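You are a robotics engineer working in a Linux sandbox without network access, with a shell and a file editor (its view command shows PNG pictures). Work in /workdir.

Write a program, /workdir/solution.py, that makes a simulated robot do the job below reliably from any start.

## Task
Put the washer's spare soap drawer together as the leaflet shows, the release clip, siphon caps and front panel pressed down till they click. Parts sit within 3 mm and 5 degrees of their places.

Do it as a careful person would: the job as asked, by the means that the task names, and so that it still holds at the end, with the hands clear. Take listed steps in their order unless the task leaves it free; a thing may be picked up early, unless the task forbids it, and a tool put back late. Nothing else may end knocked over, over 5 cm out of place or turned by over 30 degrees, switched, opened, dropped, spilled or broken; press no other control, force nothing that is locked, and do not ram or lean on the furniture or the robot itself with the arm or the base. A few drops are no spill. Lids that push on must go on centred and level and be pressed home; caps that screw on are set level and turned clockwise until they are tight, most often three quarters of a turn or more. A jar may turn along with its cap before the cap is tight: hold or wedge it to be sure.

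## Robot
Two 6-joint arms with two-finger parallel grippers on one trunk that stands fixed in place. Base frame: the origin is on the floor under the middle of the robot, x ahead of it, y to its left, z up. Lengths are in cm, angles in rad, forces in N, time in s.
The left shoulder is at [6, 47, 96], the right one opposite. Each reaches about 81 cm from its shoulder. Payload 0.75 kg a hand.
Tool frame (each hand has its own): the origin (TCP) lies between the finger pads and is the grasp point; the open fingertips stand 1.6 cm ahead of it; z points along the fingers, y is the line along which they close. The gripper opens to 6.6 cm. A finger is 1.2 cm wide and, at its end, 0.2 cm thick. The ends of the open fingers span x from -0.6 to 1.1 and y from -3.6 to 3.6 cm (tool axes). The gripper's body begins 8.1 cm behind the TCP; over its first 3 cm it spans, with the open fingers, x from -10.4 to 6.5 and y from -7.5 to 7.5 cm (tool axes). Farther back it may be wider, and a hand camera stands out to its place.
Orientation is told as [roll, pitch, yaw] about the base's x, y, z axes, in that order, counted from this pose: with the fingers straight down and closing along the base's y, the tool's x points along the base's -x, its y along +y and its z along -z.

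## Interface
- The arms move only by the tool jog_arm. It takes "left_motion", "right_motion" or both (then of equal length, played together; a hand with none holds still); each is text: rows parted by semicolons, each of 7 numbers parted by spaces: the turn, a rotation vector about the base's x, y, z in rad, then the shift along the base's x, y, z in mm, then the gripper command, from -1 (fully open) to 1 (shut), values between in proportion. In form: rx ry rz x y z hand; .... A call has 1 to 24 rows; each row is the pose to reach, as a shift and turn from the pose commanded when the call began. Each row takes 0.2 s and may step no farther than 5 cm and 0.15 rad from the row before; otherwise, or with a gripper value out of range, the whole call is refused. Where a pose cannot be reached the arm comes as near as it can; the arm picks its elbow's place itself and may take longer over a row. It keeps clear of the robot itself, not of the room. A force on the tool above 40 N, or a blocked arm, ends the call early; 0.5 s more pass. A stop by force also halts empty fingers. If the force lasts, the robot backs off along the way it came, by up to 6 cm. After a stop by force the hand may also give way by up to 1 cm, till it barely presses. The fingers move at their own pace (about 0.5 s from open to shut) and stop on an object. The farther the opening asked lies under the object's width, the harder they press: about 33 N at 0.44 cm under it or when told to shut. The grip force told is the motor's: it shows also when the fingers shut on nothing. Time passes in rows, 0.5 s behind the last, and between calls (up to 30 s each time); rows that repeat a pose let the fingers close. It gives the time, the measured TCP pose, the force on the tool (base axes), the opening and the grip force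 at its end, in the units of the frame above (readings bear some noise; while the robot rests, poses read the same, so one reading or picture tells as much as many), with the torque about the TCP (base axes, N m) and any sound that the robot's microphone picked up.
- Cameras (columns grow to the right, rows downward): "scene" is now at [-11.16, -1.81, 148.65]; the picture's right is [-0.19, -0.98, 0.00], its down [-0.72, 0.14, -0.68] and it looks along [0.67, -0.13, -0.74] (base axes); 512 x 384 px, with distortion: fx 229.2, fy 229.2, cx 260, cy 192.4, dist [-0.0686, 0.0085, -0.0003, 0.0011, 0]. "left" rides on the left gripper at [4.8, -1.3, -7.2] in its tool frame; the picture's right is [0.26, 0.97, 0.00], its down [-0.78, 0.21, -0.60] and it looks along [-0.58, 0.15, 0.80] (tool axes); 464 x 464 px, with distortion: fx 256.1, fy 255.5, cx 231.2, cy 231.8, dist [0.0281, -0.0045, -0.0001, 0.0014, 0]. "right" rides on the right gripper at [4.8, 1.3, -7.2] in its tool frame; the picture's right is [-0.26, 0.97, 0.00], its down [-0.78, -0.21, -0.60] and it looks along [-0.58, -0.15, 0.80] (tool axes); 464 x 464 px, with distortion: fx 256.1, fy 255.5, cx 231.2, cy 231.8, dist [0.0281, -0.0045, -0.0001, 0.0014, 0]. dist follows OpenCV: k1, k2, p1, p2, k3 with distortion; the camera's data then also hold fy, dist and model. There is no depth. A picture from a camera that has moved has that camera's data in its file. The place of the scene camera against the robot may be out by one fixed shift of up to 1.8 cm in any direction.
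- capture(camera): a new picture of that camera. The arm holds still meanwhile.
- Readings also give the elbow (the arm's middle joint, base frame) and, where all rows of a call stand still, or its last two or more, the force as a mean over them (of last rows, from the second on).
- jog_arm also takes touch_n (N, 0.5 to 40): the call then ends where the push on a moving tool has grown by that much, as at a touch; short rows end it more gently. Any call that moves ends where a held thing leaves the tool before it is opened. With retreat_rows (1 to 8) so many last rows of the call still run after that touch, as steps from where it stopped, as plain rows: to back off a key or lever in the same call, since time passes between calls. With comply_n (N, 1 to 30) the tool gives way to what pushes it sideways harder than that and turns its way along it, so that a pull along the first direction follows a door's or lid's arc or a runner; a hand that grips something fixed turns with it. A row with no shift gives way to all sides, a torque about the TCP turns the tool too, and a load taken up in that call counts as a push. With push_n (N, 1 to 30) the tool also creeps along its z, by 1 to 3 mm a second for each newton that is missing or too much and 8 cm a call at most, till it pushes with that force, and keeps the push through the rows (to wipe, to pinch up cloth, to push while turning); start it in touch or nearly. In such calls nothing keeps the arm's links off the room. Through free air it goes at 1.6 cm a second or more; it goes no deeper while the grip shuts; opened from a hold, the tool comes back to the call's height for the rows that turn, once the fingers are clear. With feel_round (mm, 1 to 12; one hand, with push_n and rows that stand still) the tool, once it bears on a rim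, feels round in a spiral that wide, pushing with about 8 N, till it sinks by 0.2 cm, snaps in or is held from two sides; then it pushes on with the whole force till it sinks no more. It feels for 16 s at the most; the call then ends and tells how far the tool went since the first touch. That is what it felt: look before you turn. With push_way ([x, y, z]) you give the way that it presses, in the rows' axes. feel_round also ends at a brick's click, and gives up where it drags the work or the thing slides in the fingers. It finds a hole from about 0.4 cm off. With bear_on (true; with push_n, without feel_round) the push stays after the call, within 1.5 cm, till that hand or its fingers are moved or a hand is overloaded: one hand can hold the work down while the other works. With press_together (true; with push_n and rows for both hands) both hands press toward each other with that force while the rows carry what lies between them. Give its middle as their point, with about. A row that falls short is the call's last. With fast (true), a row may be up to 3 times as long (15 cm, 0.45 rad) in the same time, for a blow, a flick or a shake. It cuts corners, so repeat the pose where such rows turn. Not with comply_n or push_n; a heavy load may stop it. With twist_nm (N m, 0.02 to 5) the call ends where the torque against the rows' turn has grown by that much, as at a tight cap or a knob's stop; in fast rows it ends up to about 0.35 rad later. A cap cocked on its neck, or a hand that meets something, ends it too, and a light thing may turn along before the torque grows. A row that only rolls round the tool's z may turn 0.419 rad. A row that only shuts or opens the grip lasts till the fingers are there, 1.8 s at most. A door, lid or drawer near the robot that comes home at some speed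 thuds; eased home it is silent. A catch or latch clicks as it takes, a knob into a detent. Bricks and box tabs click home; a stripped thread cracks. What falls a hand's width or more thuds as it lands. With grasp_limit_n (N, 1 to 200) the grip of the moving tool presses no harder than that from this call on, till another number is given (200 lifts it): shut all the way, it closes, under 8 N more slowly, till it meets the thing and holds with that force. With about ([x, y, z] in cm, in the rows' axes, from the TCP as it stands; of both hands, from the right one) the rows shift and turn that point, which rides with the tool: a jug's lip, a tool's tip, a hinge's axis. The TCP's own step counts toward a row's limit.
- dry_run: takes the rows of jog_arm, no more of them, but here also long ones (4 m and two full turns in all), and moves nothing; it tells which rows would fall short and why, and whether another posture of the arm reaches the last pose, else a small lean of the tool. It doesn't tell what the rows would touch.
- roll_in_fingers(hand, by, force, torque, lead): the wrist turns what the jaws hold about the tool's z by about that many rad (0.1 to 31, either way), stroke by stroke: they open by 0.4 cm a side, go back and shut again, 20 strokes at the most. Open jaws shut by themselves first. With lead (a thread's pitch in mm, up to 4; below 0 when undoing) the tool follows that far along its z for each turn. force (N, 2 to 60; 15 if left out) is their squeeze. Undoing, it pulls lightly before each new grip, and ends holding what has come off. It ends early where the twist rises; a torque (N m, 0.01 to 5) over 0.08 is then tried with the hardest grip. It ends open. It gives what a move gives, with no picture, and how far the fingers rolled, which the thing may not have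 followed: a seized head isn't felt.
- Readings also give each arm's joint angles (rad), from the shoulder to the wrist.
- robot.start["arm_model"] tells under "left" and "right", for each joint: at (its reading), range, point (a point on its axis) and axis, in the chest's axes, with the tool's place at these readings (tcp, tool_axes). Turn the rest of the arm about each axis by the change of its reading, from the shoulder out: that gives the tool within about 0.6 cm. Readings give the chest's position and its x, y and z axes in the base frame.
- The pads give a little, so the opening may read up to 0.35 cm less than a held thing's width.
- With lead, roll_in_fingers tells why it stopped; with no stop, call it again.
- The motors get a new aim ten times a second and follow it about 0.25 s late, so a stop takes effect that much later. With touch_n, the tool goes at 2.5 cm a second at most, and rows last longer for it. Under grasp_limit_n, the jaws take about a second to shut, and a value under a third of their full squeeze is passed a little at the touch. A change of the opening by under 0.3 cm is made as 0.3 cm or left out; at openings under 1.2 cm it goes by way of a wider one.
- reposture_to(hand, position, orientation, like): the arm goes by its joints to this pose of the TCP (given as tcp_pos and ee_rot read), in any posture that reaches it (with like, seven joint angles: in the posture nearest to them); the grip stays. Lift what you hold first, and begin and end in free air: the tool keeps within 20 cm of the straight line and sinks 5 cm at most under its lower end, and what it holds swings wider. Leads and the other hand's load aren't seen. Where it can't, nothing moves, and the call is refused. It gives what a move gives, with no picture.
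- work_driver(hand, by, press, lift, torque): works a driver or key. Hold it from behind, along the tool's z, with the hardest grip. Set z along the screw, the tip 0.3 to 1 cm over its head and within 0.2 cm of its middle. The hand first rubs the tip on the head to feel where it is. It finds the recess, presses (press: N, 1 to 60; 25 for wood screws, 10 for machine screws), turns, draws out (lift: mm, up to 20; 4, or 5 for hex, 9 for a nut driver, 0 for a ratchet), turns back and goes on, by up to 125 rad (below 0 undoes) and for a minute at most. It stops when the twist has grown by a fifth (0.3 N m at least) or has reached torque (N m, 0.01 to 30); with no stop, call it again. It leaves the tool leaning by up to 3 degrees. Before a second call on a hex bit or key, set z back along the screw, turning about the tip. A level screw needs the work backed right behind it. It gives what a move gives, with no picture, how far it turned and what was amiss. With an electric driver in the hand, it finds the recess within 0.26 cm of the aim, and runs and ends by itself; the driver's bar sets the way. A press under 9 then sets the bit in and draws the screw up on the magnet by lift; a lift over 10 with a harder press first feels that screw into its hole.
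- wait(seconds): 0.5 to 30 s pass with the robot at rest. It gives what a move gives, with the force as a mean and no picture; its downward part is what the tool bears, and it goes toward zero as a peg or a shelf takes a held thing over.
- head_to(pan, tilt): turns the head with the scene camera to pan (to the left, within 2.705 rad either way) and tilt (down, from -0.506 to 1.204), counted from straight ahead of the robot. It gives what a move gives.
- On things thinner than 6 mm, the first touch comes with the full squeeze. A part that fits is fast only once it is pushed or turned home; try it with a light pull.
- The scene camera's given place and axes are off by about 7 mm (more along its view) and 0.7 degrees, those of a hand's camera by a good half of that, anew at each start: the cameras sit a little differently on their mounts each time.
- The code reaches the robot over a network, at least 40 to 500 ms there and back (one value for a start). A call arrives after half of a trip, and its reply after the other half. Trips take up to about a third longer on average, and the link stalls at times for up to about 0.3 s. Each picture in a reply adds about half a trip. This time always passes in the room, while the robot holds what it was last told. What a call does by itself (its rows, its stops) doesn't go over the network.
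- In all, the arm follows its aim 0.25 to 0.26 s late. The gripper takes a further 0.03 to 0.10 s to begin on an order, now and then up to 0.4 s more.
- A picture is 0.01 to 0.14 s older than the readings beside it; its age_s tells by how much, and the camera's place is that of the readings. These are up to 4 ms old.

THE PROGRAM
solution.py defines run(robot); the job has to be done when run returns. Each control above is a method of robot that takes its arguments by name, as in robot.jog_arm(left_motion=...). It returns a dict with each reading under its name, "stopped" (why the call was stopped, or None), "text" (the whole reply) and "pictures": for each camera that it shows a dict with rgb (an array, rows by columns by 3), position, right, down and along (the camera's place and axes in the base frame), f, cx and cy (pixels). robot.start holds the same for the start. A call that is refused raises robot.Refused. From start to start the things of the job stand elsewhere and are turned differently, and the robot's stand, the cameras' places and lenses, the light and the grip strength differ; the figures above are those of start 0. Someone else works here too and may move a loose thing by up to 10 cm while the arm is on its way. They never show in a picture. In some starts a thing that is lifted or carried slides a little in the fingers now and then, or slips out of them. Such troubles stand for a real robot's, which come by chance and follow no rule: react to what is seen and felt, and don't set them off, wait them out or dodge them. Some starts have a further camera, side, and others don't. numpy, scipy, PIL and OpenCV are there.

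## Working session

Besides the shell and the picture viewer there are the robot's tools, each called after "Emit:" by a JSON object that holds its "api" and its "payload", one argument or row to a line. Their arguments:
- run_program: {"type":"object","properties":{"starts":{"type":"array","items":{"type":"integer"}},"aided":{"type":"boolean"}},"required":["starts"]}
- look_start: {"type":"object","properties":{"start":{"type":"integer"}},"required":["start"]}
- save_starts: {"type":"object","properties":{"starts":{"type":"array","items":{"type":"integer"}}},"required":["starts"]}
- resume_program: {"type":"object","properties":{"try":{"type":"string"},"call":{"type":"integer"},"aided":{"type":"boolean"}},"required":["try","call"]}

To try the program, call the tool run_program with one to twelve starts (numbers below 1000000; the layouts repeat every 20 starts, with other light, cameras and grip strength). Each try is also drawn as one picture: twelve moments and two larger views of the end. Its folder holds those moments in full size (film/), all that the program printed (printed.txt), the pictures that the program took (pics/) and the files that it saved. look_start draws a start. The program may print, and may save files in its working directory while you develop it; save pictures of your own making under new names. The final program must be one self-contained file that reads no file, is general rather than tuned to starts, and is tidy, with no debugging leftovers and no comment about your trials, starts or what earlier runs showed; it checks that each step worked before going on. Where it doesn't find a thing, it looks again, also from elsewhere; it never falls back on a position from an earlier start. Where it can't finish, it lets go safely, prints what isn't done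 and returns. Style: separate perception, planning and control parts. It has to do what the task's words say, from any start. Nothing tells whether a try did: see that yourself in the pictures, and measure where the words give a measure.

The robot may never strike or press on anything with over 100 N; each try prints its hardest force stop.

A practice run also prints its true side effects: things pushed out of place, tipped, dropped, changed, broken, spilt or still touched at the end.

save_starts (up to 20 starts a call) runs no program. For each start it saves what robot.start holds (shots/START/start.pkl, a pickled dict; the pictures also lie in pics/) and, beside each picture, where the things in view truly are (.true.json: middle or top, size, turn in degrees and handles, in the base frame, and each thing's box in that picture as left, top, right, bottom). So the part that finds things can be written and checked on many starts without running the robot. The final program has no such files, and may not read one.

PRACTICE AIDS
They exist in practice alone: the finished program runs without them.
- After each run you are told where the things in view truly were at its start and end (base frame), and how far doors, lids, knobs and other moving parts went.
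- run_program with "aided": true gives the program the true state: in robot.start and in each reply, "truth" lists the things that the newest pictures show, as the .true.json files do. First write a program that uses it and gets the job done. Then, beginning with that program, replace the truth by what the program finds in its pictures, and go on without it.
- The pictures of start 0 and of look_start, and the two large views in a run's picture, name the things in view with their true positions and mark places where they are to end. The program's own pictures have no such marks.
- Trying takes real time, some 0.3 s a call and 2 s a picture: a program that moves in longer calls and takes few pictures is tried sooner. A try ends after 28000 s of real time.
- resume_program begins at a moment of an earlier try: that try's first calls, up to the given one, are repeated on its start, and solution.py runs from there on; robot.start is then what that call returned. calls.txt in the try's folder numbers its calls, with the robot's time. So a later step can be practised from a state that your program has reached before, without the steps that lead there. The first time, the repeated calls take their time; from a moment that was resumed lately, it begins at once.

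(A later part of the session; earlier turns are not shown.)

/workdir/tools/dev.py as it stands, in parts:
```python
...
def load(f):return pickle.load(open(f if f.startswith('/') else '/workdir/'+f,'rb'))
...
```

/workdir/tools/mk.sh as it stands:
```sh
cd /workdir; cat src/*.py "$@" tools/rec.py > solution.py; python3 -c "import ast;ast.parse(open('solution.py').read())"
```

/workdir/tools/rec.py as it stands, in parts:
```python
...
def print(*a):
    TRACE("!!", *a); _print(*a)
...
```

Emit:
{"api": "run_program", "payload": {
  "starts": [173,168],
  "aided": true
}}

```text
start 173: the program ran to its end; ended at 696 s after 358 calls; force stops 4, the hardest at 47 N; side effects: none; picture: runs/027_start173/film.png
truly, at the start (base frame, cm): soap drawer body middle [50.1, 3.1, 76.4], turned -92.0 degrees; softener insert middle [25.4, 9.7, 75.9], turned 173.0 degrees; bleach insert middle [36.4, -12.7, 75.9], turned -97.0 degrees; liquid detergent gate middle [44.9, 21.1, 76.8], turned -15.0 degrees; siphon cap middle [44.0, -12.6, 76.4], turned -14.0 degrees; siphon cap middle [50.9, -12.5, 76.4], turned -11.0 degrees; release clip middle [56.8, -12.3, 75.1], turned 127.0 degrees; drawer front panel middle [32.5, 4.0, 77.6], turned -83.0 degrees; almond nougat box middle [35.0, 35.0, 75.3], turned -88.0 degrees; saffron tin middle [49.5, 35.5, 75.2], turned -95.0 degrees; olive soap box middle [34.0, 43.8, 75.7], turned -88.0 degrees
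truly, at the end (base frame, cm): soap drawer body middle [49.8, 3.1, 76.4], turned -91.0 degrees; softener insert middle [45.0, 1.8, 76.9], turned -91.0 degrees; bleach insert middle [43.7, -2.8, 76.9], turned -91.0 degrees; liquid detergent gate middle [53.2, 7.7, 77.2], turned 89.0 degrees; siphon cap middle [44.9, -2.8, 78.0], turned 1.0 degrees; siphon cap middle [47.4, 1.8, 78.0], turned -11.0 degrees; release clip middle [56.1, 1.7, 77.7], turned -91.0 degrees; drawer front panel middle [38.9, 3.2, 77.7], turned -91.0 degrees; olive soap box middle [34.0, 43.8, 75.7], turned -88.0 degrees; almond nougat box middle [35.0, 35.0, 75.3], turned -88.0 degrees; sewing kit tin middle [48.0, 44.0, 75.2], turned -92.0 degrees; saffron tin middle [49.5, 35.5, 75.2], turned -95.0 degrees; brown parcel carton back bottom flap middle [31.6, 62.5, 75.2], turned to 0.0 degrees (shut 90.0, open 0.0); brown parcel carton back wall middle [41.0, 62.5, 75.2], turned to 178.0 degrees (shut 90.0, open 0.0); brown parcel carton right top flap middle [50.0, 59.0, 74.5], turned to -0.0 degrees (shut 90.0, open 0.0); brown parcel carton back top flap middle [50.4, 62.5, 75.2], turned to 0.0 degrees (shut 90.0, open 0.0)
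truly, parts that move: brown parcel carton back bottom flap turns from 90 (shut) to 0 (open) degrees: 0 at the start, 0 to 0 on the way, 0 at the end; brown parcel carton right wall turns from 90 (shut) to 0 (open) degrees: 2 at the start, 2 to 2 on the way, 2 at the end; brown parcel carton back wall turns from 90 (shut) to 0 (open) degrees: 178 at the start, 178 to 178 on the way, 178 at the end; brown parcel carton right top flap turns from 90 (shut) to 0 (open) degrees: -0 at the start, -0 to -0 on the way, -0 at the end; brown parcel carton back top flap turns from 90 (shut) to 0 (open) degrees: 0 at the start, 0 to 0 on the way, 0 at the end
The drawer is put together.
calls 359 pics 66 cpu 59

start 168: the program ran to its end; ended at 730 s after 394 calls; force stops 4, the hardest at 43 N; side effects: none; picture: runs/027_start168/film.png
truly, at the start (base frame, cm): soap drawer body middle [57.0, 1.9, 76.4], turned -99.0 degrees; softener insert middle [53.9, 20.6, 75.9], turned -75.0 degrees; bleach insert middle [44.9, -18.6, 75.9], turned -166.0 degrees; liquid detergent gate middle [32.5, 14.4, 76.8], turned 88.0 degrees; siphon cap middle [55.0, -13.9, 76.4], turned 0.0 degrees; siphon cap middle [57.9, -20.1, 76.4], turned -33.0 degrees; release clip middle [60.0, -15.2, 75.1], turned 142.0 degrees; drawer front panel middle [39.4, -0.5, 75.2], turned 89.0 degrees; almond nougat box middle [40.0, 30.0, 75.3], turned -88.0 degrees
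truly, at the end (base frame, cm): soap drawer body middle [45.5, 8.1, 76.4], turned -112.0 degrees; softener insert middle [40.5, 8.6, 76.9], turned -112.0 degrees; bleach insert middle [37.7, 4.7, 76.9], turned -112.0 degrees; liquid detergent gate middle [50.4, 11.2, 77.2], turned -112.0 degrees; siphon cap middle [42.7, 7.7, 78.0], turned 54.0 degrees; siphon cap middle [38.8, 4.3, 78.0], turned 8.0 degrees; release clip middle [50.9, 4.5, 77.7], turned 69.0 degrees; drawer front panel middle [35.3, 12.1, 77.7], turned -112.0 degrees; olive soap box middle [39.0, 38.8, 75.7], turned -88.0 degrees; almond nougat box middle [40.0, 30.0, 75.3], turned -88.0 degrees; brown parcel carton back bottom flap middle [36.6, 57.5, 75.2], turned to 0.0 degrees (shut 90.0, open 0.0); sewing kit tin middle [53.0, 39.0, 75.2], turned -92.0 degrees; brown parcel carton back wall middle [46.0, 57.5, 75.2], turned to 178.0 degrees (shut 90.0, open 0.0); saffron tin middle [54.5, 30.5, 75.2], turned -95.0 degrees
truly, parts that move: brown parcel carton back wall turns from 90 (shut) to 0 (open) degrees: 178 at the start, 178 to 178 on the way, 178 at the end; brown parcel carton back top flap turns from 90 (shut) to 0 (open) degrees: 0 at the start, 0 to 0 on the way, 0 at the end; brown parcel carton back bottom flap turns from 90 (shut) to 0 (open) degrees: 0 at the start, 0 to 0 on the way, 0 at the end; brown parcel carton right wall turns from 90 (shut) to 0 (open) degrees: 2 at the start, 2 to 2 on the way, 2 at the end; brown parcel carton right top flap turns from 90 (shut) to 0 (open) degrees: -0 at the start, -0 to -0 on the way, -0 at the end
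detergent gate: things stand otherwise at the drawer body
The drawer is put together.
calls 395 pics 72 cpu 94
```

```bash
cd /workdir && python3 tools/chk.py '027*'; python3 - <<'E'
import pickle,numpy as np
for r in ('027_start173','027_start168'):
    L=pickle.load(open(f'runs/{r}/rec.pkl','rb'))
    for j,(n,k,o) in enumerate(L):
        if n=='jog_arm' and o['stopped']:
            s='left' if 'left_motion' in k else 'right'
            pr=next(x[2] for x in L[j-1::-1] if x[0]!='capture')
            print(r,j,o['heard'] if 'heard' in o else None,o['stopped'][:80],[x[s+'_tcp_pos'] for x in (pr,o,L[j+1][2],L[j+2][2])],o[s+'_ft_force'])
E
```

```text
027_start168 t 729.6 worst 0.13 ok snaps 4 thud 0 blocked 0 tips 0 stops 4
      slide drawer body [-12.   6.] 0.0
      slide drawer body [-12.   6.] 0.0
      !! detergent gate: things stand otherwise at the drawer body
      slide drawer body [-10.5   9. ] 12.0
      !! The drawer is put together.
027_start173 t 696.0 worst 0.09 ok snaps 4 thud 0 blocked 0 tips 0 stops 4
      !! The drawer is put together.
027_start173 159 snap stopped in row 5 (left hand): the force on the tool passed its limit at 44 N (th [[55.79, 2.57, 78.81], [55.59, 2.67, 78.41], [55.71, 2.53, 78.7], [55.81, 2.52, 78.78]] [-6.3, 6.9, 1.4]
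027_start173 271 snap stopped in row 6 (right hand): the force on the tool passed its limit at 46 N (t [[47.22, 2.36, 80.54], [47.18, 2.26, 80.18], [47.37, 2.47, 80.47], [47.4, 2.47, 80.5]] [-6.7, -7.6, -0.1]
027_start173 305 snap stopped in row 6 (right hand): the force on the tool passed its limit at 40 N (t [[44.82, -2.36, 80.48], [44.77, -2.47, 80.06], [44.81, -2.39, 80.19], [44.93, -2.26, 80.42]] [-3.5, -4.4, 1.8]
027_start173 345 snap stopped in row 5 (left hand): the force on the tool passed its limit at 47 N (th [[38.67, 3.67, 81.03], [38.49, 3.7, 80.81], [38.51, 3.68, 80.86], [38.56, 3.67, 80.9]] [-5.3, 5.8, 0.7]
027_start168 178 snap stopped in row 6 (left hand): the force on the tool passed its limit at 43 N (th [[52.23, 5.88, 79.12], [51.62, 6.3, 77.72], [51.6, 6.33, 77.72], [51.54, 6.29, 77.76]] [5.1, -6.5, 1.1]
027_start168 277 snap stopped in row 6 (right hand): the force on the tool passed its limit at 40 N (t [[43.04, 7.09, 80.45], [42.69, 6.64, 79.22], [42.77, 6.72, 79.31], [42.76, 6.81, 79.37]] [-6.1, -8.0, 0.8]
027_start168 316 snap stopped in row 6 (right hand): the force on the tool passed its limit at 41 N (t [[39.03, 3.94, 79.99], [38.76, 3.54, 78.63], [38.79, 3.66, 78.88], [38.85, 3.77, 78.92]] [-4.8, -6.8, 1.2]
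027_start168 379 snap stopped in row 4 (left hand): the force on the tool passed its limit at 40 N (th [[35.44, 13.22, 80.96], [35.27, 13.34, 80.29], [35.22, 13.39, 80.39], [35.33, 13.38, 80.59]] [1.9, -1.5, -2.5]
```

```bash
cd /workdir && sh tools/mk.sh; sed -i 's/^/&/' tools/chk.py
```

```text
(no output)
```

Emit:
{"api": "run_program", "payload": {
  "starts": [180,181,182,183,184,185,186,187,188,189,190,191],
  "aided": true
}}

```text
start 180: the program ran to its end; ended at 704 s after 396 calls; force stops 0; side effects: none; picture: runs/028_start180/film.png
truly, at the start (base frame, cm): soap drawer body middle [48.7, 5.2, 76.4], turned -88.0 degrees; softener insert middle [30.8, 21.6, 75.9], turned 63.0 degrees; bleach insert middle [36.9, -14.0, 75.9], turned 108.0 degrees; liquid detergent gate middle [53.0, 20.1, 76.8], turned 124.0 degrees; siphon cap middle [39.1, -6.9, 76.4], turned -20.0 degrees; siphon cap middle [52.9, -10.0, 74.9], turned 0.0 degrees; release clip middle [58.7, -15.0, 75.1], turned -35.0 degrees; drawer front panel middle [30.5, 1.1, 77.6], turned -89.0 degrees; almond nougat box middle [35.0, 35.0, 75.3], turned -88.0 degrees
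truly, at the end (base frame, cm): soap drawer body middle [48.7, 5.4, 76.4], turned -87.0 degrees; softener insert middle [43.9, 3.9, 76.9], turned -87.0 degrees; bleach insert middle [42.9, -1.0, 76.9], turned -87.0 degrees; liquid detergent gate middle [51.8, 10.2, 77.2], turned 93.0 degrees; siphon cap middle [46.3, 4.0, 78.0], turned -2.0 degrees; siphon cap middle [44.1, -0.9, 78.0], turned -48.0 degrees; release clip middle [55.1, 4.4, 77.7], turned 93.0 degrees; drawer front panel middle [37.8, 4.9, 77.7], turned -87.0 degrees; olive soap box middle [34.0, 43.8, 75.7], turned -88.0 degrees; almond nougat box middle [35.0, 35.0, 75.3], turned -88.0 degrees; sewing kit tin middle [48.0, 44.0, 75.2], turned -92.0 degrees; saffron tin middle [49.5, 35.5, 75.2], turned -95.0 degrees; brown parcel carton back bottom flap middle [31.6, 62.5, 75.2], turned to 0.0 degrees (shut 90.0, open 0.0); brown parcel carton back wall middle [41.0, 62.5, 75.2], turned to 178.0 degrees (shut 90.0, open 0.0); brown parcel carton back top flap middle [50.4, 62.5, 75.2], turned to 0.0 degrees (shut 90.0, open 0.0)
truly, parts that move: brown parcel carton right top flap turns from 90 (shut) to 0 (open) degrees: -0 at the start, -0 to -0 on the way, -0 at the end; brown parcel carton back bottom flap turns from 90 (shut) to 0 (open) degrees: 0 at the start, 0 to 0 on the way, 0 at the end; brown parcel carton right wall turns from 90 (shut) to 0 (open) degrees: 2 at the start, 2 to 2 on the way, 2 at the end; brown parcel carton back wall turns from 90 (shut) to 0 (open) degrees: 178 at the start, 178 to 178 on the way, 178 at the end; brown parcel carton back top flap turns from 90 (shut) to 0 (open) degrees: 0 at the start, 0 to 0 on the way, 0 at the end; brown parcel carton right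 bottom flap turns from 90 (shut) to 0 (open) degrees: -0 at the start, -0 to -0 on the way, -0 at the end
The drawer is put together.
calls 397 pics 74 cpu 85

start 181: the program ran to its end; ended at 936 s after 510 calls; force stops 0; side effects: none; picture: runs/028_start181/film.png
truly, at the start (base frame, cm): soap drawer body middle [55.5, 11.8, 76.4], turned 3.0 degrees; softener insert middle [39.9, 22.4, 75.9], turned -43.0 degrees; bleach insert middle [34.4, -12.5, 75.9], turned -84.0 degrees; liquid detergent gate middle [40.5, 8.9, 76.8], turned 106.0 degrees; siphon cap middle [43.0, -11.8, 74.9], turned -105.0 degrees; siphon cap middle [53.6, -14.2, 74.9], turned -100.0 degrees; release clip middle [50.5, -3.2, 75.1], turned 90.0 degrees; drawer front panel middle [31.1, 3.4, 75.2], turned 89.0 degrees; almond nougat box middle [35.0, 35.0, 75.3], turned -88.0 degrees; saffron tin middle [49.5, 35.5, 75.2], turned -95.0 degrees; olive soap box middle [34.0, 43.8, 75.7], turned -88.0 degrees; sewing kit tin middle [48.0, 44.0, 75.2], turned -92.0 degrees
truly, at the end (base frame, cm): soap drawer body middle [43.3, 19.3, 76.4], turned 40.0 degrees; softener insert middle [47.3, 16.4, 76.9], turned 40.0 degrees; bleach insert middle [51.7, 18.4, 76.9], turned 40.0 degrees; liquid detergent gate middle [37.5, 18.8, 77.2], turned -140.0 degrees; siphon cap middle [45.8, 18.2, 78.0], turned -36.0 degrees; siphon cap middle [51.0, 19.3, 78.0], turned 90.0 degrees; release clip middle [40.2, 25.0, 77.7], turned -138.0 degrees; drawer front panel middle [50.3, 10.9, 77.7], turned 40.0 degrees; olive soap box middle [34.0, 43.8, 75.7], turned -88.0 degrees; almond nougat box middle [35.0, 35.0, 75.3], turned -88.0 degrees; sewing kit tin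 middle [48.0, 44.0, 75.2], turned -92.0 degrees; saffron tin middle [49.5, 35.5, 75.2], turned -95.0 degrees; brown parcel carton back bottom flap middle [31.6, 62.5, 75.2], turned to 0.0 degrees (shut 90.0, open 0.0); brown parcel carton right wall middle [41.0, 59.0, 74.5], turned to 2.0 degrees (shut 90.0, open 0.0); brown parcel carton back wall middle [41.0, 62.5, 75.2], turned to 178.0 degrees (shut 90.0, open 0.0); brown parcel carton right top flap middle [50.0, 59.0, 74.5], turned to -0.0 degrees (shut 90.0, open 0.0)
truly, parts that move: brown parcel carton right top flap turns from 90 (shut) to 0 (open) degrees: -0 at the start, -0 to -0 on the way, -0 at the end; brown parcel carton back top flap turns from 90 (shut) to 0 (open) degrees: 0 at the start, 0 to 0 on the way, 0 at the end; brown parcel carton right wall turns from 90 (shut) to 0 (open) degrees: 2 at the start, 2 to 2 on the way, 2 at the end; brown parcel carton back wall turns from 90 (shut) to 0 (open) degrees: 178 at the start, 178 to 178 on the way, 178 at the end; brown parcel carton back bottom flap turns from 90 (shut) to 0 (open) degrees: 0 at the start, 0 to 0 on the way, 0 at the end
release clip: the release clip is no longer there
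The drawer is put together.
calls 511 pics 88 cpu 114

start 182: the program ran to its end; ended at 569 s after 307 calls; force stops 0; side effects: none; picture: runs/028_start182/film.png
truly, at the start (base frame, cm): soap drawer body middle [48.6, 6.2, 76.4], turned -81.0 degrees; softener insert middle [31.7, 23.1, 75.9], turned 158.0 degrees; bleach insert middle [26.8, -0.8, 75.9], turned 44.0 degrees; liquid detergent gate middle [35.3, -9.5, 76.8], turned 49.0 degrees; siphon cap middle [45.8, -9.5, 74.9], turned -147.0 degrees; siphon cap middle [59.4, -6.7, 76.4], turned 32.0 degrees; release clip middle [54.9, -11.9, 75.1], turned -143.0 degrees; drawer front panel middle [33.5, 6.8, 77.6], turned -90.0 degrees; almond nougat box middle [35.0, 35.0, 75.3], turned -88.0 degrees; saffron tin middle [49.5, 35.5, 75.2], turned -95.0 degrees; olive soap box middle [34.0, 43.8, 75.7], turned -88.0 degrees; sewing kit tin middle [48.0, 44.0, 75.2], turned -92.0 degrees; soap drawer leaflet middle [74.1, 6.0, 87.3], turned -84.0 degrees
truly, at the end (base frame, cm): soap drawer body middle [47.9, 6.0, 76.4], turned -81.0 degrees; softener insert middle [43.4, 3.9, 76.9], turned -81.0 degrees; bleach insert middle [43.0, -0.9, 76.9], turned -81.0 degrees; liquid detergent gate middle [50.5, 11.2, 77.2], turned 99.0 degrees; siphon cap middle [44.2, -0.7, 78.0], turned -80.0 degrees; siphon cap middle [45.7, 4.3, 78.0], turned 42.0 degrees; release clip middle [54.4, 5.8, 77.7], turned -82.0 degrees; drawer front panel middle [37.2, 4.3, 77.7], turned -81.0 degrees; olive soap box middle [34.0, 43.8, 75.7], turned -88.0 degrees; almond nougat box middle [35.0, 35.0, 75.3], turned -88.0 degrees; sewing kit tin middle [48.0, 44.0, 75.2], turned -92.0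 degrees; saffron tin middle [49.5, 35.5, 75.2], turned -95.0 degrees; brown parcel carton back bottom flap middle [31.6, 62.5, 75.2], turned to 0.0 degrees (shut 90.0, open 0.0); brown parcel carton back wall middle [41.0, 62.5, 75.2], turned to 178.0 degrees (shut 90.0, open 0.0); brown parcel carton back top flap middle [50.4, 62.5, 75.2], turned to 0.0 degrees (shut 90.0, open 0.0)
truly, parts that move: brown parcel carton back wall turns from 90 (shut) to 0 (open) degrees: 178 at the start, 178 to 178 on the way, 178 at the end; brown parcel carton back top flap turns from 90 (shut) to 0 (open) degrees: 0 at the start, 0 to 0 on the way, 0 at the end; brown parcel carton back bottom flap turns from 90 (shut) to 0 (open) degrees: 0 at the start, 0 to 0 on the way, 0 at the end; brown parcel carton right top flap turns from 90 (shut) to 0 (open) degrees: -0 at the start, -0 to -0 on the way, -0 at the end; brown parcel carton right wall turns from 90 (shut) to 0 (open) degrees: 2 at the start, 2 to 2 on the way, 2 at the end; brown parcel carton right bottom flap turns from 90 (shut) to 0 (open) degrees: -0 at the start, -0 to -0 on the way, -0 at the end
The drawer is put together.
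calls 308 pics 62 cpu 66

start 183: the program ran to its end; ended at 535 s after 315 calls; force stops 0; side effects: none; picture: runs/028_start183/film.png
truly, at the start (base frame, cm): soap drawer body middle [49.1, 7.1, 76.4], turned -87.0 degrees; softener insert middle [42.0, 25.6, 75.9], turned 54.0 degrees; bleach insert middle [31.1, 18.1, 75.9], turned -136.0 degrees; liquid detergent gate middle [58.6, 27.3, 76.8], turned 79.0 degrees; siphon cap middle [53.4, -4.7, 76.4], turned 18.0 degrees; siphon cap middle [46.4, -16.9, 76.4], turned -20.0 degrees; release clip middle [62.2, -16.2, 75.1], turned -43.0 degrees; drawer front panel middle [31.9, 1.9, 77.6], turned -113.0 degrees; almond nougat box middle [35.0, 35.0, 75.3], turned -88.0 degrees; saffron tin middle [49.5, 35.5, 75.2], turned -95.0 degrees; olive soap box middle [34.0, 43.8, 75.7], turned -88.0 degrees; sewing kit tin middle [48.0, 44.0, 75.2], turned -92.0 degrees
truly, at the end (base frame, cm): soap drawer body middle [48.6, 7.1, 76.4], turned -87.0 degrees; softener insert middle [43.8, 5.6, 76.9], turned -87.0 degrees; bleach insert middle [42.8, 0.8, 76.9], turned -87.0 degrees; liquid detergent gate middle [51.7, 12.0, 77.2], turned 92.0 degrees; siphon cap middle [46.1, 5.7, 78.0], turned 9.0 degrees; siphon cap middle [44.0, 0.9, 78.0], turned 117.0 degrees; release clip middle [55.0, 6.1, 77.7], turned 93.0 degrees; drawer front panel middle [37.7, 6.6, 77.7], turned -87.0 degrees; olive soap box middle [34.0, 43.8, 75.7], turned -88.0 degrees; almond nougat box middle [35.0, 35.0, 75.3], turned -88.0 degrees; sewing kit tin middle [48.0, 44.0, 75.2], turned -92.0 degrees; saffron tin middle [49.5, 35.5, 75.2], turned -95.0 degrees; brown parcel carton back top flap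 middle [50.4, 62.5, 75.2], turned to 0.0 degrees (shut 90.0, open 0.0)
truly, parts that move: brown parcel carton back top flap turns from 90 (shut) to 0 (open) degrees: 0 at the start, 0 to 0 on the way, 0 at the end; brown parcel carton right top flap turns from 90 (shut) to 0 (open) degrees: -0 at the start, -0 to -0 on the way, -0 at the end; brown parcel carton right wall turns from 90 (shut) to 0 (open) degrees: 2 at the start, 2 to 2 on the way, 2 at the end; brown parcel carton back bottom flap turns from 90 (shut) to 0 (open) degrees: 0 at the start, 0 to 0 on the way, 0 at the end; brown parcel carton back wall turns from 90 (shut) to 0 (open) degrees: 178 at the start, 178 to 178 on the way, 178 at the end
The drawer is put together.
calls 316 pics 62 cpu 58

start 184: the program ran to its end; ended at 836 s after 457 calls; force stops 0; side effects: none; picture: runs/028_start184/film.png
truly, at the start (base frame, cm): soap drawer body middle [48.6, -0.7, 76.4], turned 79.0 degrees; softener insert middle [47.6, 14.2, 75.9], turned -83.0 degrees; bleach insert middle [32.4, -19.6, 75.9], turned -57.0 degrees; liquid detergent gate middle [33.3, 13.2, 76.8], turned 172.0 degrees; siphon cap middle [55.4, -18.0, 76.4], turned -5.0 degrees; siphon cap middle [46.1, -21.5, 74.9], turned -127.0 degrees; release clip middle [59.4, -22.7, 75.1], turned -100.0 degrees; drawer front panel middle [30.9, -1.2, 77.6], turned -76.0 degrees; almond nougat box middle [35.0, 25.0, 75.3], turned -88.0 degrees; olive soap box middle [34.0, 33.8, 75.7], turned -88.0 degrees; saffron tin middle [49.5, 25.5, 75.2], turned -95.0 degrees
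truly, at the end (base frame, cm): soap drawer body middle [47.9, -1.5, 76.4], turned 79.0 degrees; softener insert middle [52.8, -1.2, 76.9], turned 79.0 degrees; bleach insert middle [54.9, 3.2, 76.9], turned 79.0 degrees; liquid detergent gate middle [43.7, -5.4, 77.2], turned -101.0 degrees; siphon cap middle [50.5, -0.7, 78.0], turned -77.0 degrees; siphon cap middle [53.8, 3.4, 78.0], turned -153.0 degrees; release clip middle [41.9, 1.0, 77.7], turned -101.0 degrees; drawer front panel middle [58.6, -3.6, 77.7], turned 79.0 degrees; olive soap box middle [34.0, 33.8, 75.7], turned -88.0 degrees; brown parcel carton back bottom flap middle [31.6, 52.5, 75.2], turned to 0.0 degrees (shut 90.0, open 0.0); almond nougat box middle [35.0, 25.0, 75.3], turned -88.0 degrees; brown parcel carton back wall middle [41.0, 52.5, 75.2], turned to 178.0 degrees (shut 90.0, open 0.0); sewing kit tin middle [48.0, 34.0, 75.2], turned -92.0 degrees; saffron tin middle [49.5, 25.5, 75.2], turned -95.0 degrees; brown parcel carton back top flap middle [50.4, 52.5, 75.2], turned to 0.0 degrees (shut 90.0, open 0.0); brown parcel carton front bottom flap middle [31.6, 69.5, 74.2], turned to 0.0 degrees (shut 90.0, open 0.0)
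truly, parts that move: brown parcel carton right top flap turns from 90 (shut) to 0 (open) degrees: -0 at the start, -0 to -0 on the way, -0 at the end; brown parcel carton right wall turns from 90 (shut) to 0 (open) degrees: 2 at the start, 2 to 2 on the way, 2 at the end; brown parcel carton back wall turns from 90 (shut) to 0 (open) degrees: 178 at the start, 178 to 178 on the way, 178 at the end; brown parcel carton back top flap turns from 90 (shut) to 0 (open) degrees: 0 at the start, 0 to 0 on the way, 0 at the end; brown parcel carton back bottom flap turns from 90 (shut) to 0 (open) degrees: 0 at the start, 0 to 0 on the way, 0 at the end; brown parcel carton front bottom flap turns from 90 (shut) to 0 (open) degrees: 0 at the start, 0 to 0 on the way, 0 at the end; brown parcel carton right bottom flap turns from 90 (shut) to 0 (open) degrees: -0 at the start, -0 to -0 on the way, -0 at the end
The drawer is put together.
calls 458 pics 79 cpu 80

start 185: the program ran to its end; ended at 563 s after 332 calls; force stops 0; side effects: none; picture: runs/028_start185/film.png
truly, at the start (base frame, cm): soap drawer body middle [51.7, 6.7, 76.4], turned -89.0 degrees; softener insert middle [36.5, 20.2, 75.9], turned 92.0 degrees; bleach insert middle [33.8, -13.3, 75.9], turned 4.0 degrees; liquid detergent gate middle [57.2, 24.5, 76.8], turned 113.0 degrees; siphon cap middle [34.5, -4.7, 76.4], turned -28.0 degrees; siphon cap middle [56.3, -14.2, 76.4], turned -3.0 degrees; release clip middle [50.6, -8.1, 75.1], turned -102.0 degrees; drawer front panel middle [38.4, 2.4, 77.6], turned -90.0 degrees; almond nougat box middle [35.0, 35.0, 75.3], turned -88.0 degrees; saffron tin middle [49.5, 35.5, 75.2], turned -95.0 degrees; olive soap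 box middle [34.0, 43.8, 75.7], turned -88.0 degrees; sewing kit tin middle [48.0, 44.0, 75.2], turned -92.0 degrees; soap drawer leaflet middle [77.2, 10.5, 87.3], turned -90.0 degrees
truly, at the end (base frame, cm): soap drawer body middle [51.5, 6.9, 76.4], turned -89.0 degrees; softener insert middle [46.6, 5.6, 76.9], turned -89.0 degrees; bleach insert middle [45.6, 0.9, 76.9], turned -89.0 degrees; liquid detergent gate middle [54.7, 11.6, 77.2], turned 90.0 degrees; siphon cap middle [49.0, 5.6, 78.0], turned -83.0 degrees; siphon cap middle [46.7, 0.9, 78.0], turned 14.0 degrees; release clip middle [57.8, 5.6, 77.7], turned -91.0 degrees; drawer front panel middle [40.6, 6.8, 77.7], turned -89.0 degrees; olive soap box middle [34.0, 43.8, 75.7], turned -88.0 degrees; almond nougat box middle [35.0, 35.0, 75.3], turned -88.0 degrees; sewing kit tin middle [48.0, 44.0, 75.2], turned -92.0 degrees; saffron tin middle [49.5, 35.5, 75.2], turned -95.0 degrees; brown parcel carton back bottom flap middle [31.6, 62.5, 75.2], turned to 0.0 degrees (shut 90.0, open 0.0); brown parcel carton back wall middle [41.0, 62.5, 75.2], turned to 178.0 degrees (shut 90.0, open 0.0); brown parcel carton back top flap middle [50.4, 62.5, 75.2], turned to 0.0 degrees (shut 90.0, open 0.0)
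truly, parts that move: brown parcel carton back top flap turns from 90 (shut) to 0 (open) degrees: 0 at the start, 0 to 0 on the way, 0 at the end; brown parcel carton back wall turns from 90 (shut) to 0 (open) degrees: 178 at the start, 178 to 178 on the way, 178 at the end; brown parcel carton back bottom flap turns from 90 (shut) to 0 (open) degrees: 0 at the start, 0 to 0 on the way, 0 at the end; brown parcel carton right wall turns from 90 (shut) to 0 (open) degrees: 2 at the start, 2 to 2 on the way, 2 at the end
The drawer is put together.
calls 333 pics 65 cpu 65

start 186: the program ran to its end; ended at 781 s after 395 calls; force stops 0; side effects: none; picture: runs/028_start186/film.png
truly, at the start (base frame, cm): soap drawer body middle [48.8, 12.5, 76.4], turned -68.0 degrees; softener insert middle [27.1, -2.7, 75.9], turned -158.0 degrees; bleach insert middle [33.5, -13.6, 75.9], turned 112.0 degrees; liquid detergent gate middle [31.2, 21.0, 76.8], turned 119.0 degrees; siphon cap middle [40.5, -5.2, 74.9], turned 36.0 degrees; siphon cap middle [59.4, -12.9, 76.4], turned 21.0 degrees; release clip middle [52.4, -8.2, 75.1], turned 174.0 degrees; drawer front panel middle [33.3, 5.0, 77.6], turned -90.0 degrees; almond nougat box middle [35.0, 35.0, 75.3], turned -88.0 degrees; saffron tin middle [49.5, 35.5, 75.2], turned -95.0 degrees; olive soap box middle [34.0, 43.8, 75.7], turned -88.0 degrees; sewing kit tin middle [48.0, 44.0, 75.2], turned -92.0 degrees; soap drawer leaflet middle [74.2, 8.5, 87.3], turned -88.0 degrees
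truly, at the end (base frame, cm): soap drawer body middle [48.6, 12.4, 76.4], turned -67.0 degrees; softener insert middle [44.8, 9.3, 76.9], turned -67.0 degrees; bleach insert middle [45.4, 4.6, 76.9], turned -67.0 degrees; liquid detergent gate middle [49.9, 18.0, 77.2], turned 113.0 degrees; siphon cap middle [46.9, 10.3, 78.0], turned 90.0 degrees; release clip middle [55.0, 13.7, 77.7], turned 113.0 degrees; drawer front panel middle [38.5, 8.2, 77.7], turned -67.0 degrees; olive soap box middle [34.0, 43.8, 75.7], turned -88.0 degrees; almond nougat box middle [35.0, 35.0, 75.3], turned -88.0 degrees; sewing kit tin middle [48.0, 44.0, 75.2], turned -92.0 degrees; saffron tin middle [49.5, 35.5, 75.2], turned -95.0 degrees; brown parcel carton back bottom flap middle [31.6, 62.5, 75.2], turned to 0.0 degrees (shut 90.0, open 0.0); brown parcel carton back wall middle [41.0, 62.5, 75.2], turned to 178.0 degrees (shut 90.0, open 0.0)
truly, parts that move: brown parcel carton right bottom flap turns from 90 (shut) to 0 (open) degrees: -0 at the start, -0 to -0 on the way, -0 at the end; brown parcel carton right wall turns from 90 (shut) to 0 (open) degrees: 2 at the start, 2 to 2 on the way, 2 at the end; brown parcel carton back wall turns from 90 (shut) to 0 (open) degrees: 178 at the start, 178 to 178 on the way, 178 at the end; brown parcel carton back top flap turns from 90 (shut) to 0 (open) degrees: 0 at the start, 0 to 0 on the way, 0 at the end; brown parcel carton back bottom flap turns from 90 (shut) to 0 (open) degrees: 0 at the start, 0 to 0 on the way, 0 at the end; brown parcel carton right top flap turns from 90 (shut) to 0 (open) degrees: -0 at the start, -0 to -0 on the way, -0 at the end
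The drawer is put together.
calls 396 pics 72 cpu 78

start 187: the program ran to its end; ended at 654 s after 407 calls; force stops 0; side effects: none; picture: runs/028_start187/film.png
truly, at the start (base frame, cm): soap drawer body middle [50.1, 2.7, 76.4], turned -92.0 degrees; softener insert middle [31.5, 18.3, 75.9], turned -115.0 degrees; bleach insert middle [30.7, -13.7, 75.9], turned 168.0 degrees; liquid detergent gate middle [51.3, 21.5, 76.8], turned -20.0 degrees; siphon cap middle [42.9, -9.2, 76.4], turned 26.0 degrees; siphon cap middle [48.7, -14.7, 74.9], turned 29.0 degrees; release clip middle [62.3, -12.1, 75.1], turned 110.0 degrees; drawer front panel middle [34.1, 1.7, 77.6], turned -75.0 degrees; almond nougat box middle [35.0, 35.0, 75.3], turned -88.0 degrees
truly, at the end (base frame, cm): soap drawer body middle [49.5, 2.3, 76.4], turned -91.0 degrees; softener insert middle [44.7, 1.0, 76.9], turned -91.0 degrees; bleach insert middle [43.5, -3.6, 76.9], turned -91.0 degrees; liquid detergent gate middle [52.9, 7.0, 77.2], turned -91.0 degrees; siphon cap middle [47.1, 1.0, 78.0], turned -3.0 degrees; siphon cap middle [44.6, -3.6, 78.0], turned -118.0 degrees; release clip middle [55.9, 0.9, 77.7], turned -90.0 degrees; drawer front panel middle [38.6, 2.4, 77.7], turned -91.0 degrees; olive soap box middle [34.0, 43.8, 75.7], turned -88.0 degrees; almond nougat box middle [35.0, 35.0, 75.3], turned -88.0 degrees; brown parcel carton right bottom flap middle [32.0, 59.0, 74.5], turned to -0.0 degrees (shut 90.0, open 0.0); sewing kit tin middle [48.0, 44.0, 75.2], turned -92.0 degrees; saffron tin middle [49.5, 35.5, 75.2], turned -95.0 degrees; brown parcel carton back bottom flap middle [31.6, 62.5, 75.2], turned to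 0.0 degrees (shut 90.0, open 0.0); brown parcel carton right wall middle [41.0, 59.0, 74.5], turned to 2.0 degrees (shut 90.0, open 0.0); brown parcel carton back wall middle [41.0, 62.5, 75.2], turned to 178.0 degrees (shut 90.0, open 0.0)
truly, parts that move: brown parcel carton right wall turns from 90 (shut) to 0 (open) degrees: 2 at the start, 2 to 2 on the way, 2 at the end; brown parcel carton right bottom flap turns from 90 (shut) to 0 (open) degrees: -0 at the start, -0 to -0 on the way, -0 at the end; brown parcel carton back bottom flap turns from 90 (shut) to 0 (open) degrees: 0 at the start, 0 to 0 on the way, 0 at the end; brown parcel carton back wall turns from 90 (shut) to 0 (open) degrees: 178 at the start, 178 to 178 on the way, 178 at the end; brown parcel carton back top flap turns from 90 (shut) to 0 (open) degrees: 0 at the start, 0 to 0 on the way, 0 at the end
The drawer is put together.
calls 408 pics 73 cpu 78

start 188: the program ran to its end; ended at 969 s after 484 calls; force stops 0; side effects: none; picture: runs/028_start188/film.png
truly, at the start (base frame, cm): soap drawer body middle [57.0, 1.9, 76.4], turned -99.0 degrees; softener insert middle [53.9, 20.6, 75.9], turned -75.0 degrees; bleach insert middle [44.9, -18.6, 75.9], turned -166.0 degrees; liquid detergent gate middle [32.5, 14.4, 76.8], turned 88.0 degrees; siphon cap middle [55.0, -13.9, 76.4], turned 0.0 degrees; siphon cap middle [57.9, -20.1, 76.4], turned -33.0 degrees; release clip middle [60.0, -15.2, 75.1], turned 142.0 degrees; drawer front panel middle [39.4, -0.5, 75.2], turned 89.0 degrees; almond nougat box middle [40.0, 30.0, 75.3], turned -88.0 degrees; olive soap box middle [39.0, 38.8, 75.7], turned -88.0 degrees; saffron tin middle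 [54.5, 30.5, 75.2], turned -95.0 degrees; sewing kit tin middle [53.0, 39.0, 75.2], turned -92.0 degrees
truly, at the end (base frame, cm): soap drawer body middle [44.8, 6.9, 76.4], turned -99.0 degrees; softener insert middle [39.9, 6.3, 76.9], turned -99.0 degrees; bleach insert middle [38.0, 1.9, 76.9], turned -99.0 degrees; liquid detergent gate middle [48.8, 11.0, 77.2], turned 81.0 degrees; siphon cap middle [39.1, 1.7, 78.0], turned 7.0 degrees; siphon cap middle [42.2, 6.0, 78.0], turned -11.0 degrees; release clip middle [50.9, 4.7, 77.7], turned -98.0 degrees; drawer front panel middle [34.1, 8.6, 77.7], turned -99.0 degrees; olive soap box middle [39.0, 38.8, 75.7], turned -88.0 degrees; almond nougat box middle [40.0, 30.0, 75.3], turned -88.0 degrees; brown parcel carton back bottom flap middle [36.6, 57.5, 75.2], turned to 0.0 degrees (shut 90.0, open 0.0); sewing kit tin middle [53.0, 39.0, 75.2], turned -92.0 degrees; brown parcel carton back wall middle [46.0, 57.5, 75.2], turned to 178.0 degrees (shut 90.0, open 0.0); saffron tin middle [54.5, 30.5, 75.2], turned -95.0 degrees; brown parcel carton right top flap middle [55.0, 54.0, 74.5], turned to -0.0 degrees (shut 90.0, open 0.0)
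truly, parts that move: brown parcel carton right top flap turns from 90 (shut) to 0 (open) degrees: -0 at the start, -0 to -0 on the way, -0 at the end; brown parcel carton back wall turns from 90 (shut) to 0 (open) degrees: 178 at the start, 178 to 178 on the way, 178 at the end; brown parcel carton back top flap turns from 90 (shut) to 0 (open) degrees: 0 at the start, 0 to 0 on the way, 0 at the end; brown parcel carton back bottom flap turns from 90 (shut) to 0 (open) degrees: 0 at the start, 0 to 0 on the way, 0 at the end; brown parcel carton right wall turns from 90 (shut) to 0 (open) degrees: 2 at the start, 2 to 2 on the way, 2 at the end; brown parcel carton right bottom flap turns from 90 (shut) to 0 (open) degrees: -0 at the start, -0 to -0 on the way, -0 at the end
detergent gate: things stand otherwise at the drawer body
release clip: the release clip is no longer there
bleach insert: the drawer's body is no longer there
detergent gate: the drawer's body is no longer there
The drawer is put together.
calls 485 pics 101 cpu 175

start 189: the program ran to its end; ended at 580 s after 328 calls; force stops 0; side effects: none; picture: runs/028_start189/film.png
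truly, at the start (base frame, cm): soap drawer body middle [51.2, 7.1, 76.4], turned -163.0 degrees; softener insert middle [27.6, 10.9, 75.9], turned -167.0 degrees; bleach insert middle [29.5, -9.1, 75.9], turned 12.0 degrees; liquid detergent gate middle [40.9, 24.8, 76.8], turned 89.0 degrees; siphon cap middle [44.0, -9.5, 76.4], turned 9.0 degrees; siphon cap middle [45.9, -14.0, 76.4], turned 32.0 degrees; release clip middle [60.9, -9.0, 75.1], turned -127.0 degrees; drawer front panel middle [34.7, 9.6, 77.6], turned -87.0 degrees; almond nougat box middle [35.0, 35.0, 75.3], turned -88.0 degrees; saffron tin middle [49.5, 35.5, 75.2], turned -95.0 degrees; olive soap box middle [34.0, 43.8, 75.7], turned -88.0 degrees
truly, at the end (base frame, cm): soap drawer body middle [50.9, 7.1, 76.4], turned -163.0 degrees; softener insert middle [48.2, 11.4, 76.9], turned -163.0 degrees; bleach insert middle [43.4, 11.1, 76.9], turned -163.0 degrees; liquid detergent gate middle [56.3, 5.3, 77.2], turned -163.0 degrees; siphon cap middle [48.9, 9.1, 78.0], turned 56.0 degrees; siphon cap middle [43.7, 10.0, 78.0], turned -55.0 degrees; release clip middle [51.5, 0.7, 77.7], turned -162.0 degrees; drawer front panel middle [47.7, 17.5, 77.7], turned -163.0 degrees; olive soap box middle [34.0, 43.8, 75.7], turned -88.0 degrees; almond nougat box middle [35.0, 35.0, 75.3], turned -88.0 degrees; sewing kit tin middle [48.0, 44.0, 75.2], turned -92.0 degrees; saffron tin middle [49.5, 35.5, 75.2], turned -95.0 degrees; brown parcel carton back bottom flap middle [31.6, 62.5, 75.2], turned to 0.0 degrees (shut 90.0, open 0.0); brown parcel carton back wall middle [41.0, 62.5, 75.2], turned to 178.0 degrees (shut 90.0, open 0.0); brown parcel carton back top flap middle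 [50.4, 62.5, 75.2], turned to 0.0 degrees (shut 90.0, open 0.0)
truly, parts that move: brown parcel carton right top flap turns from 90 (shut) to 0 (open) degrees: -0 at the start, -0 to -0 on the way, -0 at the end; brown parcel carton right wall turns from 90 (shut) to 0 (open) degrees: 2 at the start, 2 to 2 on the way, 2 at the end; brown parcel carton back top flap turns from 90 (shut) to 0 (open) degrees: 0 at the start, 0 to 0 on the way, 0 at the end; brown parcel carton back wall turns from 90 (shut) to 0 (open) degrees: 178 at the start, 178 to 178 on the way, 178 at the end; brown parcel carton back bottom flap turns from 90 (shut) to 0 (open) degrees: 0 at the start, 0 to 0 on the way, 0 at the end
The drawer is put together.
calls 329 pics 60 cpu 57

start 190: the program ran to its end; ended at 782 s after 435 calls; force stops 0; side effects: none; picture: runs/028_start190/film.png
truly, at the start (base frame, cm): soap drawer body middle [53.7, -1.1, 76.4], turned -88.0 degrees; softener insert middle [43.6, 14.5, 75.9], turned -91.0 degrees; bleach insert middle [34.2, -18.4, 75.9], turned -42.0 degrees; liquid detergent gate middle [44.3, 21.9, 76.8], turned -136.0 degrees; siphon cap middle [40.3, -5.8, 76.4], turned 20.0 degrees; siphon cap middle [53.5, -20.8, 76.4], turned 6.0 degrees; release clip middle [58.8, -15.4, 75.1], turned -105.0 degrees; drawer front panel middle [35.7, 5.2, 77.6], turned -89.0 degrees; almond nougat box middle [40.0, 30.0, 75.3], turned -88.0 degrees
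truly, at the end (base frame, cm): soap drawer body middle [51.8, 2.4, 76.4], turned -64.0 degrees; softener insert middle [48.1, -0.9, 76.9], turned -64.0 degrees; bleach insert middle [49.0, -5.6, 76.9], turned -64.0 degrees; liquid detergent gate middle [52.8, 8.1, 77.2], turned 116.0 degrees; siphon cap middle [50.0, -5.1, 78.0], turned 104.0 degrees; siphon cap middle [50.2, 0.1, 78.0], turned -42.0 degrees; release clip middle [58.1, 3.9, 77.7], turned 116.0 degrees; drawer front panel middle [41.9, -2.3, 77.7], turned -65.0 degrees; olive soap box middle [39.0, 38.8, 75.7], turned -88.0 degrees; almond nougat box middle [40.0, 30.0, 75.3], turned -88.0 degrees; brown parcel carton back bottom flap middle [36.6, 57.5, 75.2], turned to 0.0 degrees (shut 90.0, open 0.0); sewing kit tin middle [53.0, 39.0, 75.2], turned -92.0 degrees; brown parcel carton back wall middle [46.0, 57.5, 75.2], turned to 178.0 degrees (shut 90.0, open 0.0); saffron tin middle [54.5, 30.5, 75.2], turned -95.0 degrees; brown parcel carton back top flap middle [55.4, 57.5, 75.2], turned to 0.0 degrees (shut 90.0, open 0.0)
truly, parts that move: brown parcel carton right top flap turns from 90 (shut) to 0 (open) degrees: -0 at the start, -0 to -0 on the way, -0 at the end; brown parcel carton back wall turns from 90 (shut) to 0 (open) degrees: 178 at the start, 178 to 178 on the way, 178 at the end; brown parcel carton back top flap turns from 90 (shut) to 0 (open) degrees: 0 at the start, 0 to 0 on the way, 0 at the end; brown parcel carton back bottom flap turns from 90 (shut) to 0 (open) degrees: 0 at the start, 0 to 0 on the way, 0 at the end; brown parcel carton right wall turns from 90 (shut) to 0 (open) degrees: 2 at the start, 2 to 2 on the way, 2 at the end
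bleach insert: the bleach insert is no longer there
The drawer is put together.
calls 436 pics 81 cpu 90

start 191: the program ran to its end; ended at 643 s after 348 calls; force stops 0; side effects: none; picture: runs/028_start191/film.png
truly, at the start (base frame, cm): soap drawer body middle [54.1, 0.6, 76.4], turned -173.0 degrees; softener insert middle [34.2, 20.5, 75.9], turned 138.0 degrees; bleach insert middle [32.2, -20.9, 75.9], turned -105.0 degrees; liquid detergent gate middle [48.9, 17.6, 76.8], turned -50.0 degrees; siphon cap middle [55.0, -18.6, 76.4], turned 5.0 degrees; siphon cap middle [46.6, -18.1, 76.4], turned -7.0 degrees; release clip middle [59.7, -19.1, 75.1], turned 124.0 degrees; drawer front panel middle [34.6, 2.9, 77.6], turned -63.0 degrees; almond nougat box middle [35.0, 30.0, 75.3], turned -88.0 degrees; saffron tin middle [49.5, 30.5, 75.2], turned -95.0 degrees; olive soap box middle [34.0, 38.8, 75.7], turned -88.0 degrees; soap drawer leaflet middle [75.7, 0.2, 87.3], turned -89.0 degrees; sewing kit tin middle [48.0, 39.0, 75.2], turned -92.0 degrees
truly, at the end (base frame, cm): soap drawer body middle [53.7, 0.6, 76.4], turned -173.0 degrees; softener insert middle [51.9, 5.2, 76.9], turned -174.0 degrees; bleach insert middle [47.0, 5.8, 76.9], turned -173.0 degrees; liquid detergent gate middle [58.8, -2.1, 77.2], turned -173.0 degrees; siphon cap middle [47.2, 4.7, 78.0], turned 101.0 degrees; siphon cap middle [52.1, 2.8, 78.0], turned 118.0 degrees; release clip middle [53.2, -5.8, 77.7], turned 7.0 degrees; drawer front panel middle [52.5, 11.5, 77.7], turned -173.0 degrees; olive soap box middle [34.0, 38.8, 75.7], turned -88.0 degrees; almond nougat box middle [35.0, 30.0, 75.3], turned -88.0 degrees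; brown parcel carton back bottom flap middle [31.6, 57.5, 75.2], turned to 0.0 degrees (shut 90.0, open 0.0); sewing kit tin middle [48.0, 39.0, 75.2], turned -92.0 degrees; brown parcel carton back wall middle [41.0, 57.5, 75.2], turned to 178.0 degrees (shut 90.0, open 0.0); saffron tin middle [49.5, 30.5, 75.2], turned -95.0 degrees; brown parcel carton back top flap middle [50.4, 57.5, 75.2], turned to 0.0 degrees (shut 90.0, open 0.0)
truly, parts that move: brown parcel carton right top flap turns from 90 (shut) to 0 (open) degrees: -0 at the start, -0 to -0 on the way, -0 at the end; brown parcel carton back top flap turns from 90 (shut) to 0 (open) degrees: 0 at the start, 0 to 0 on the way, 0 at the end; brown parcel carton back bottom flap turns from 90 (shut) to 0 (open) degrees: 0 at the start, 0 to 0 on the way, 0 at the end; brown parcel carton back wall turns from 90 (shut) to 0 (open) degrees: 178 at the start, 178 to 178 on the way, 178 at the end; brown parcel carton right bottom flap turns from 90 (shut) to 0 (open) degrees: -0 at the start, -0 to -0 on the way, -0 at the end
The drawer is put together.
calls 349 pics 64 cpu 60
```

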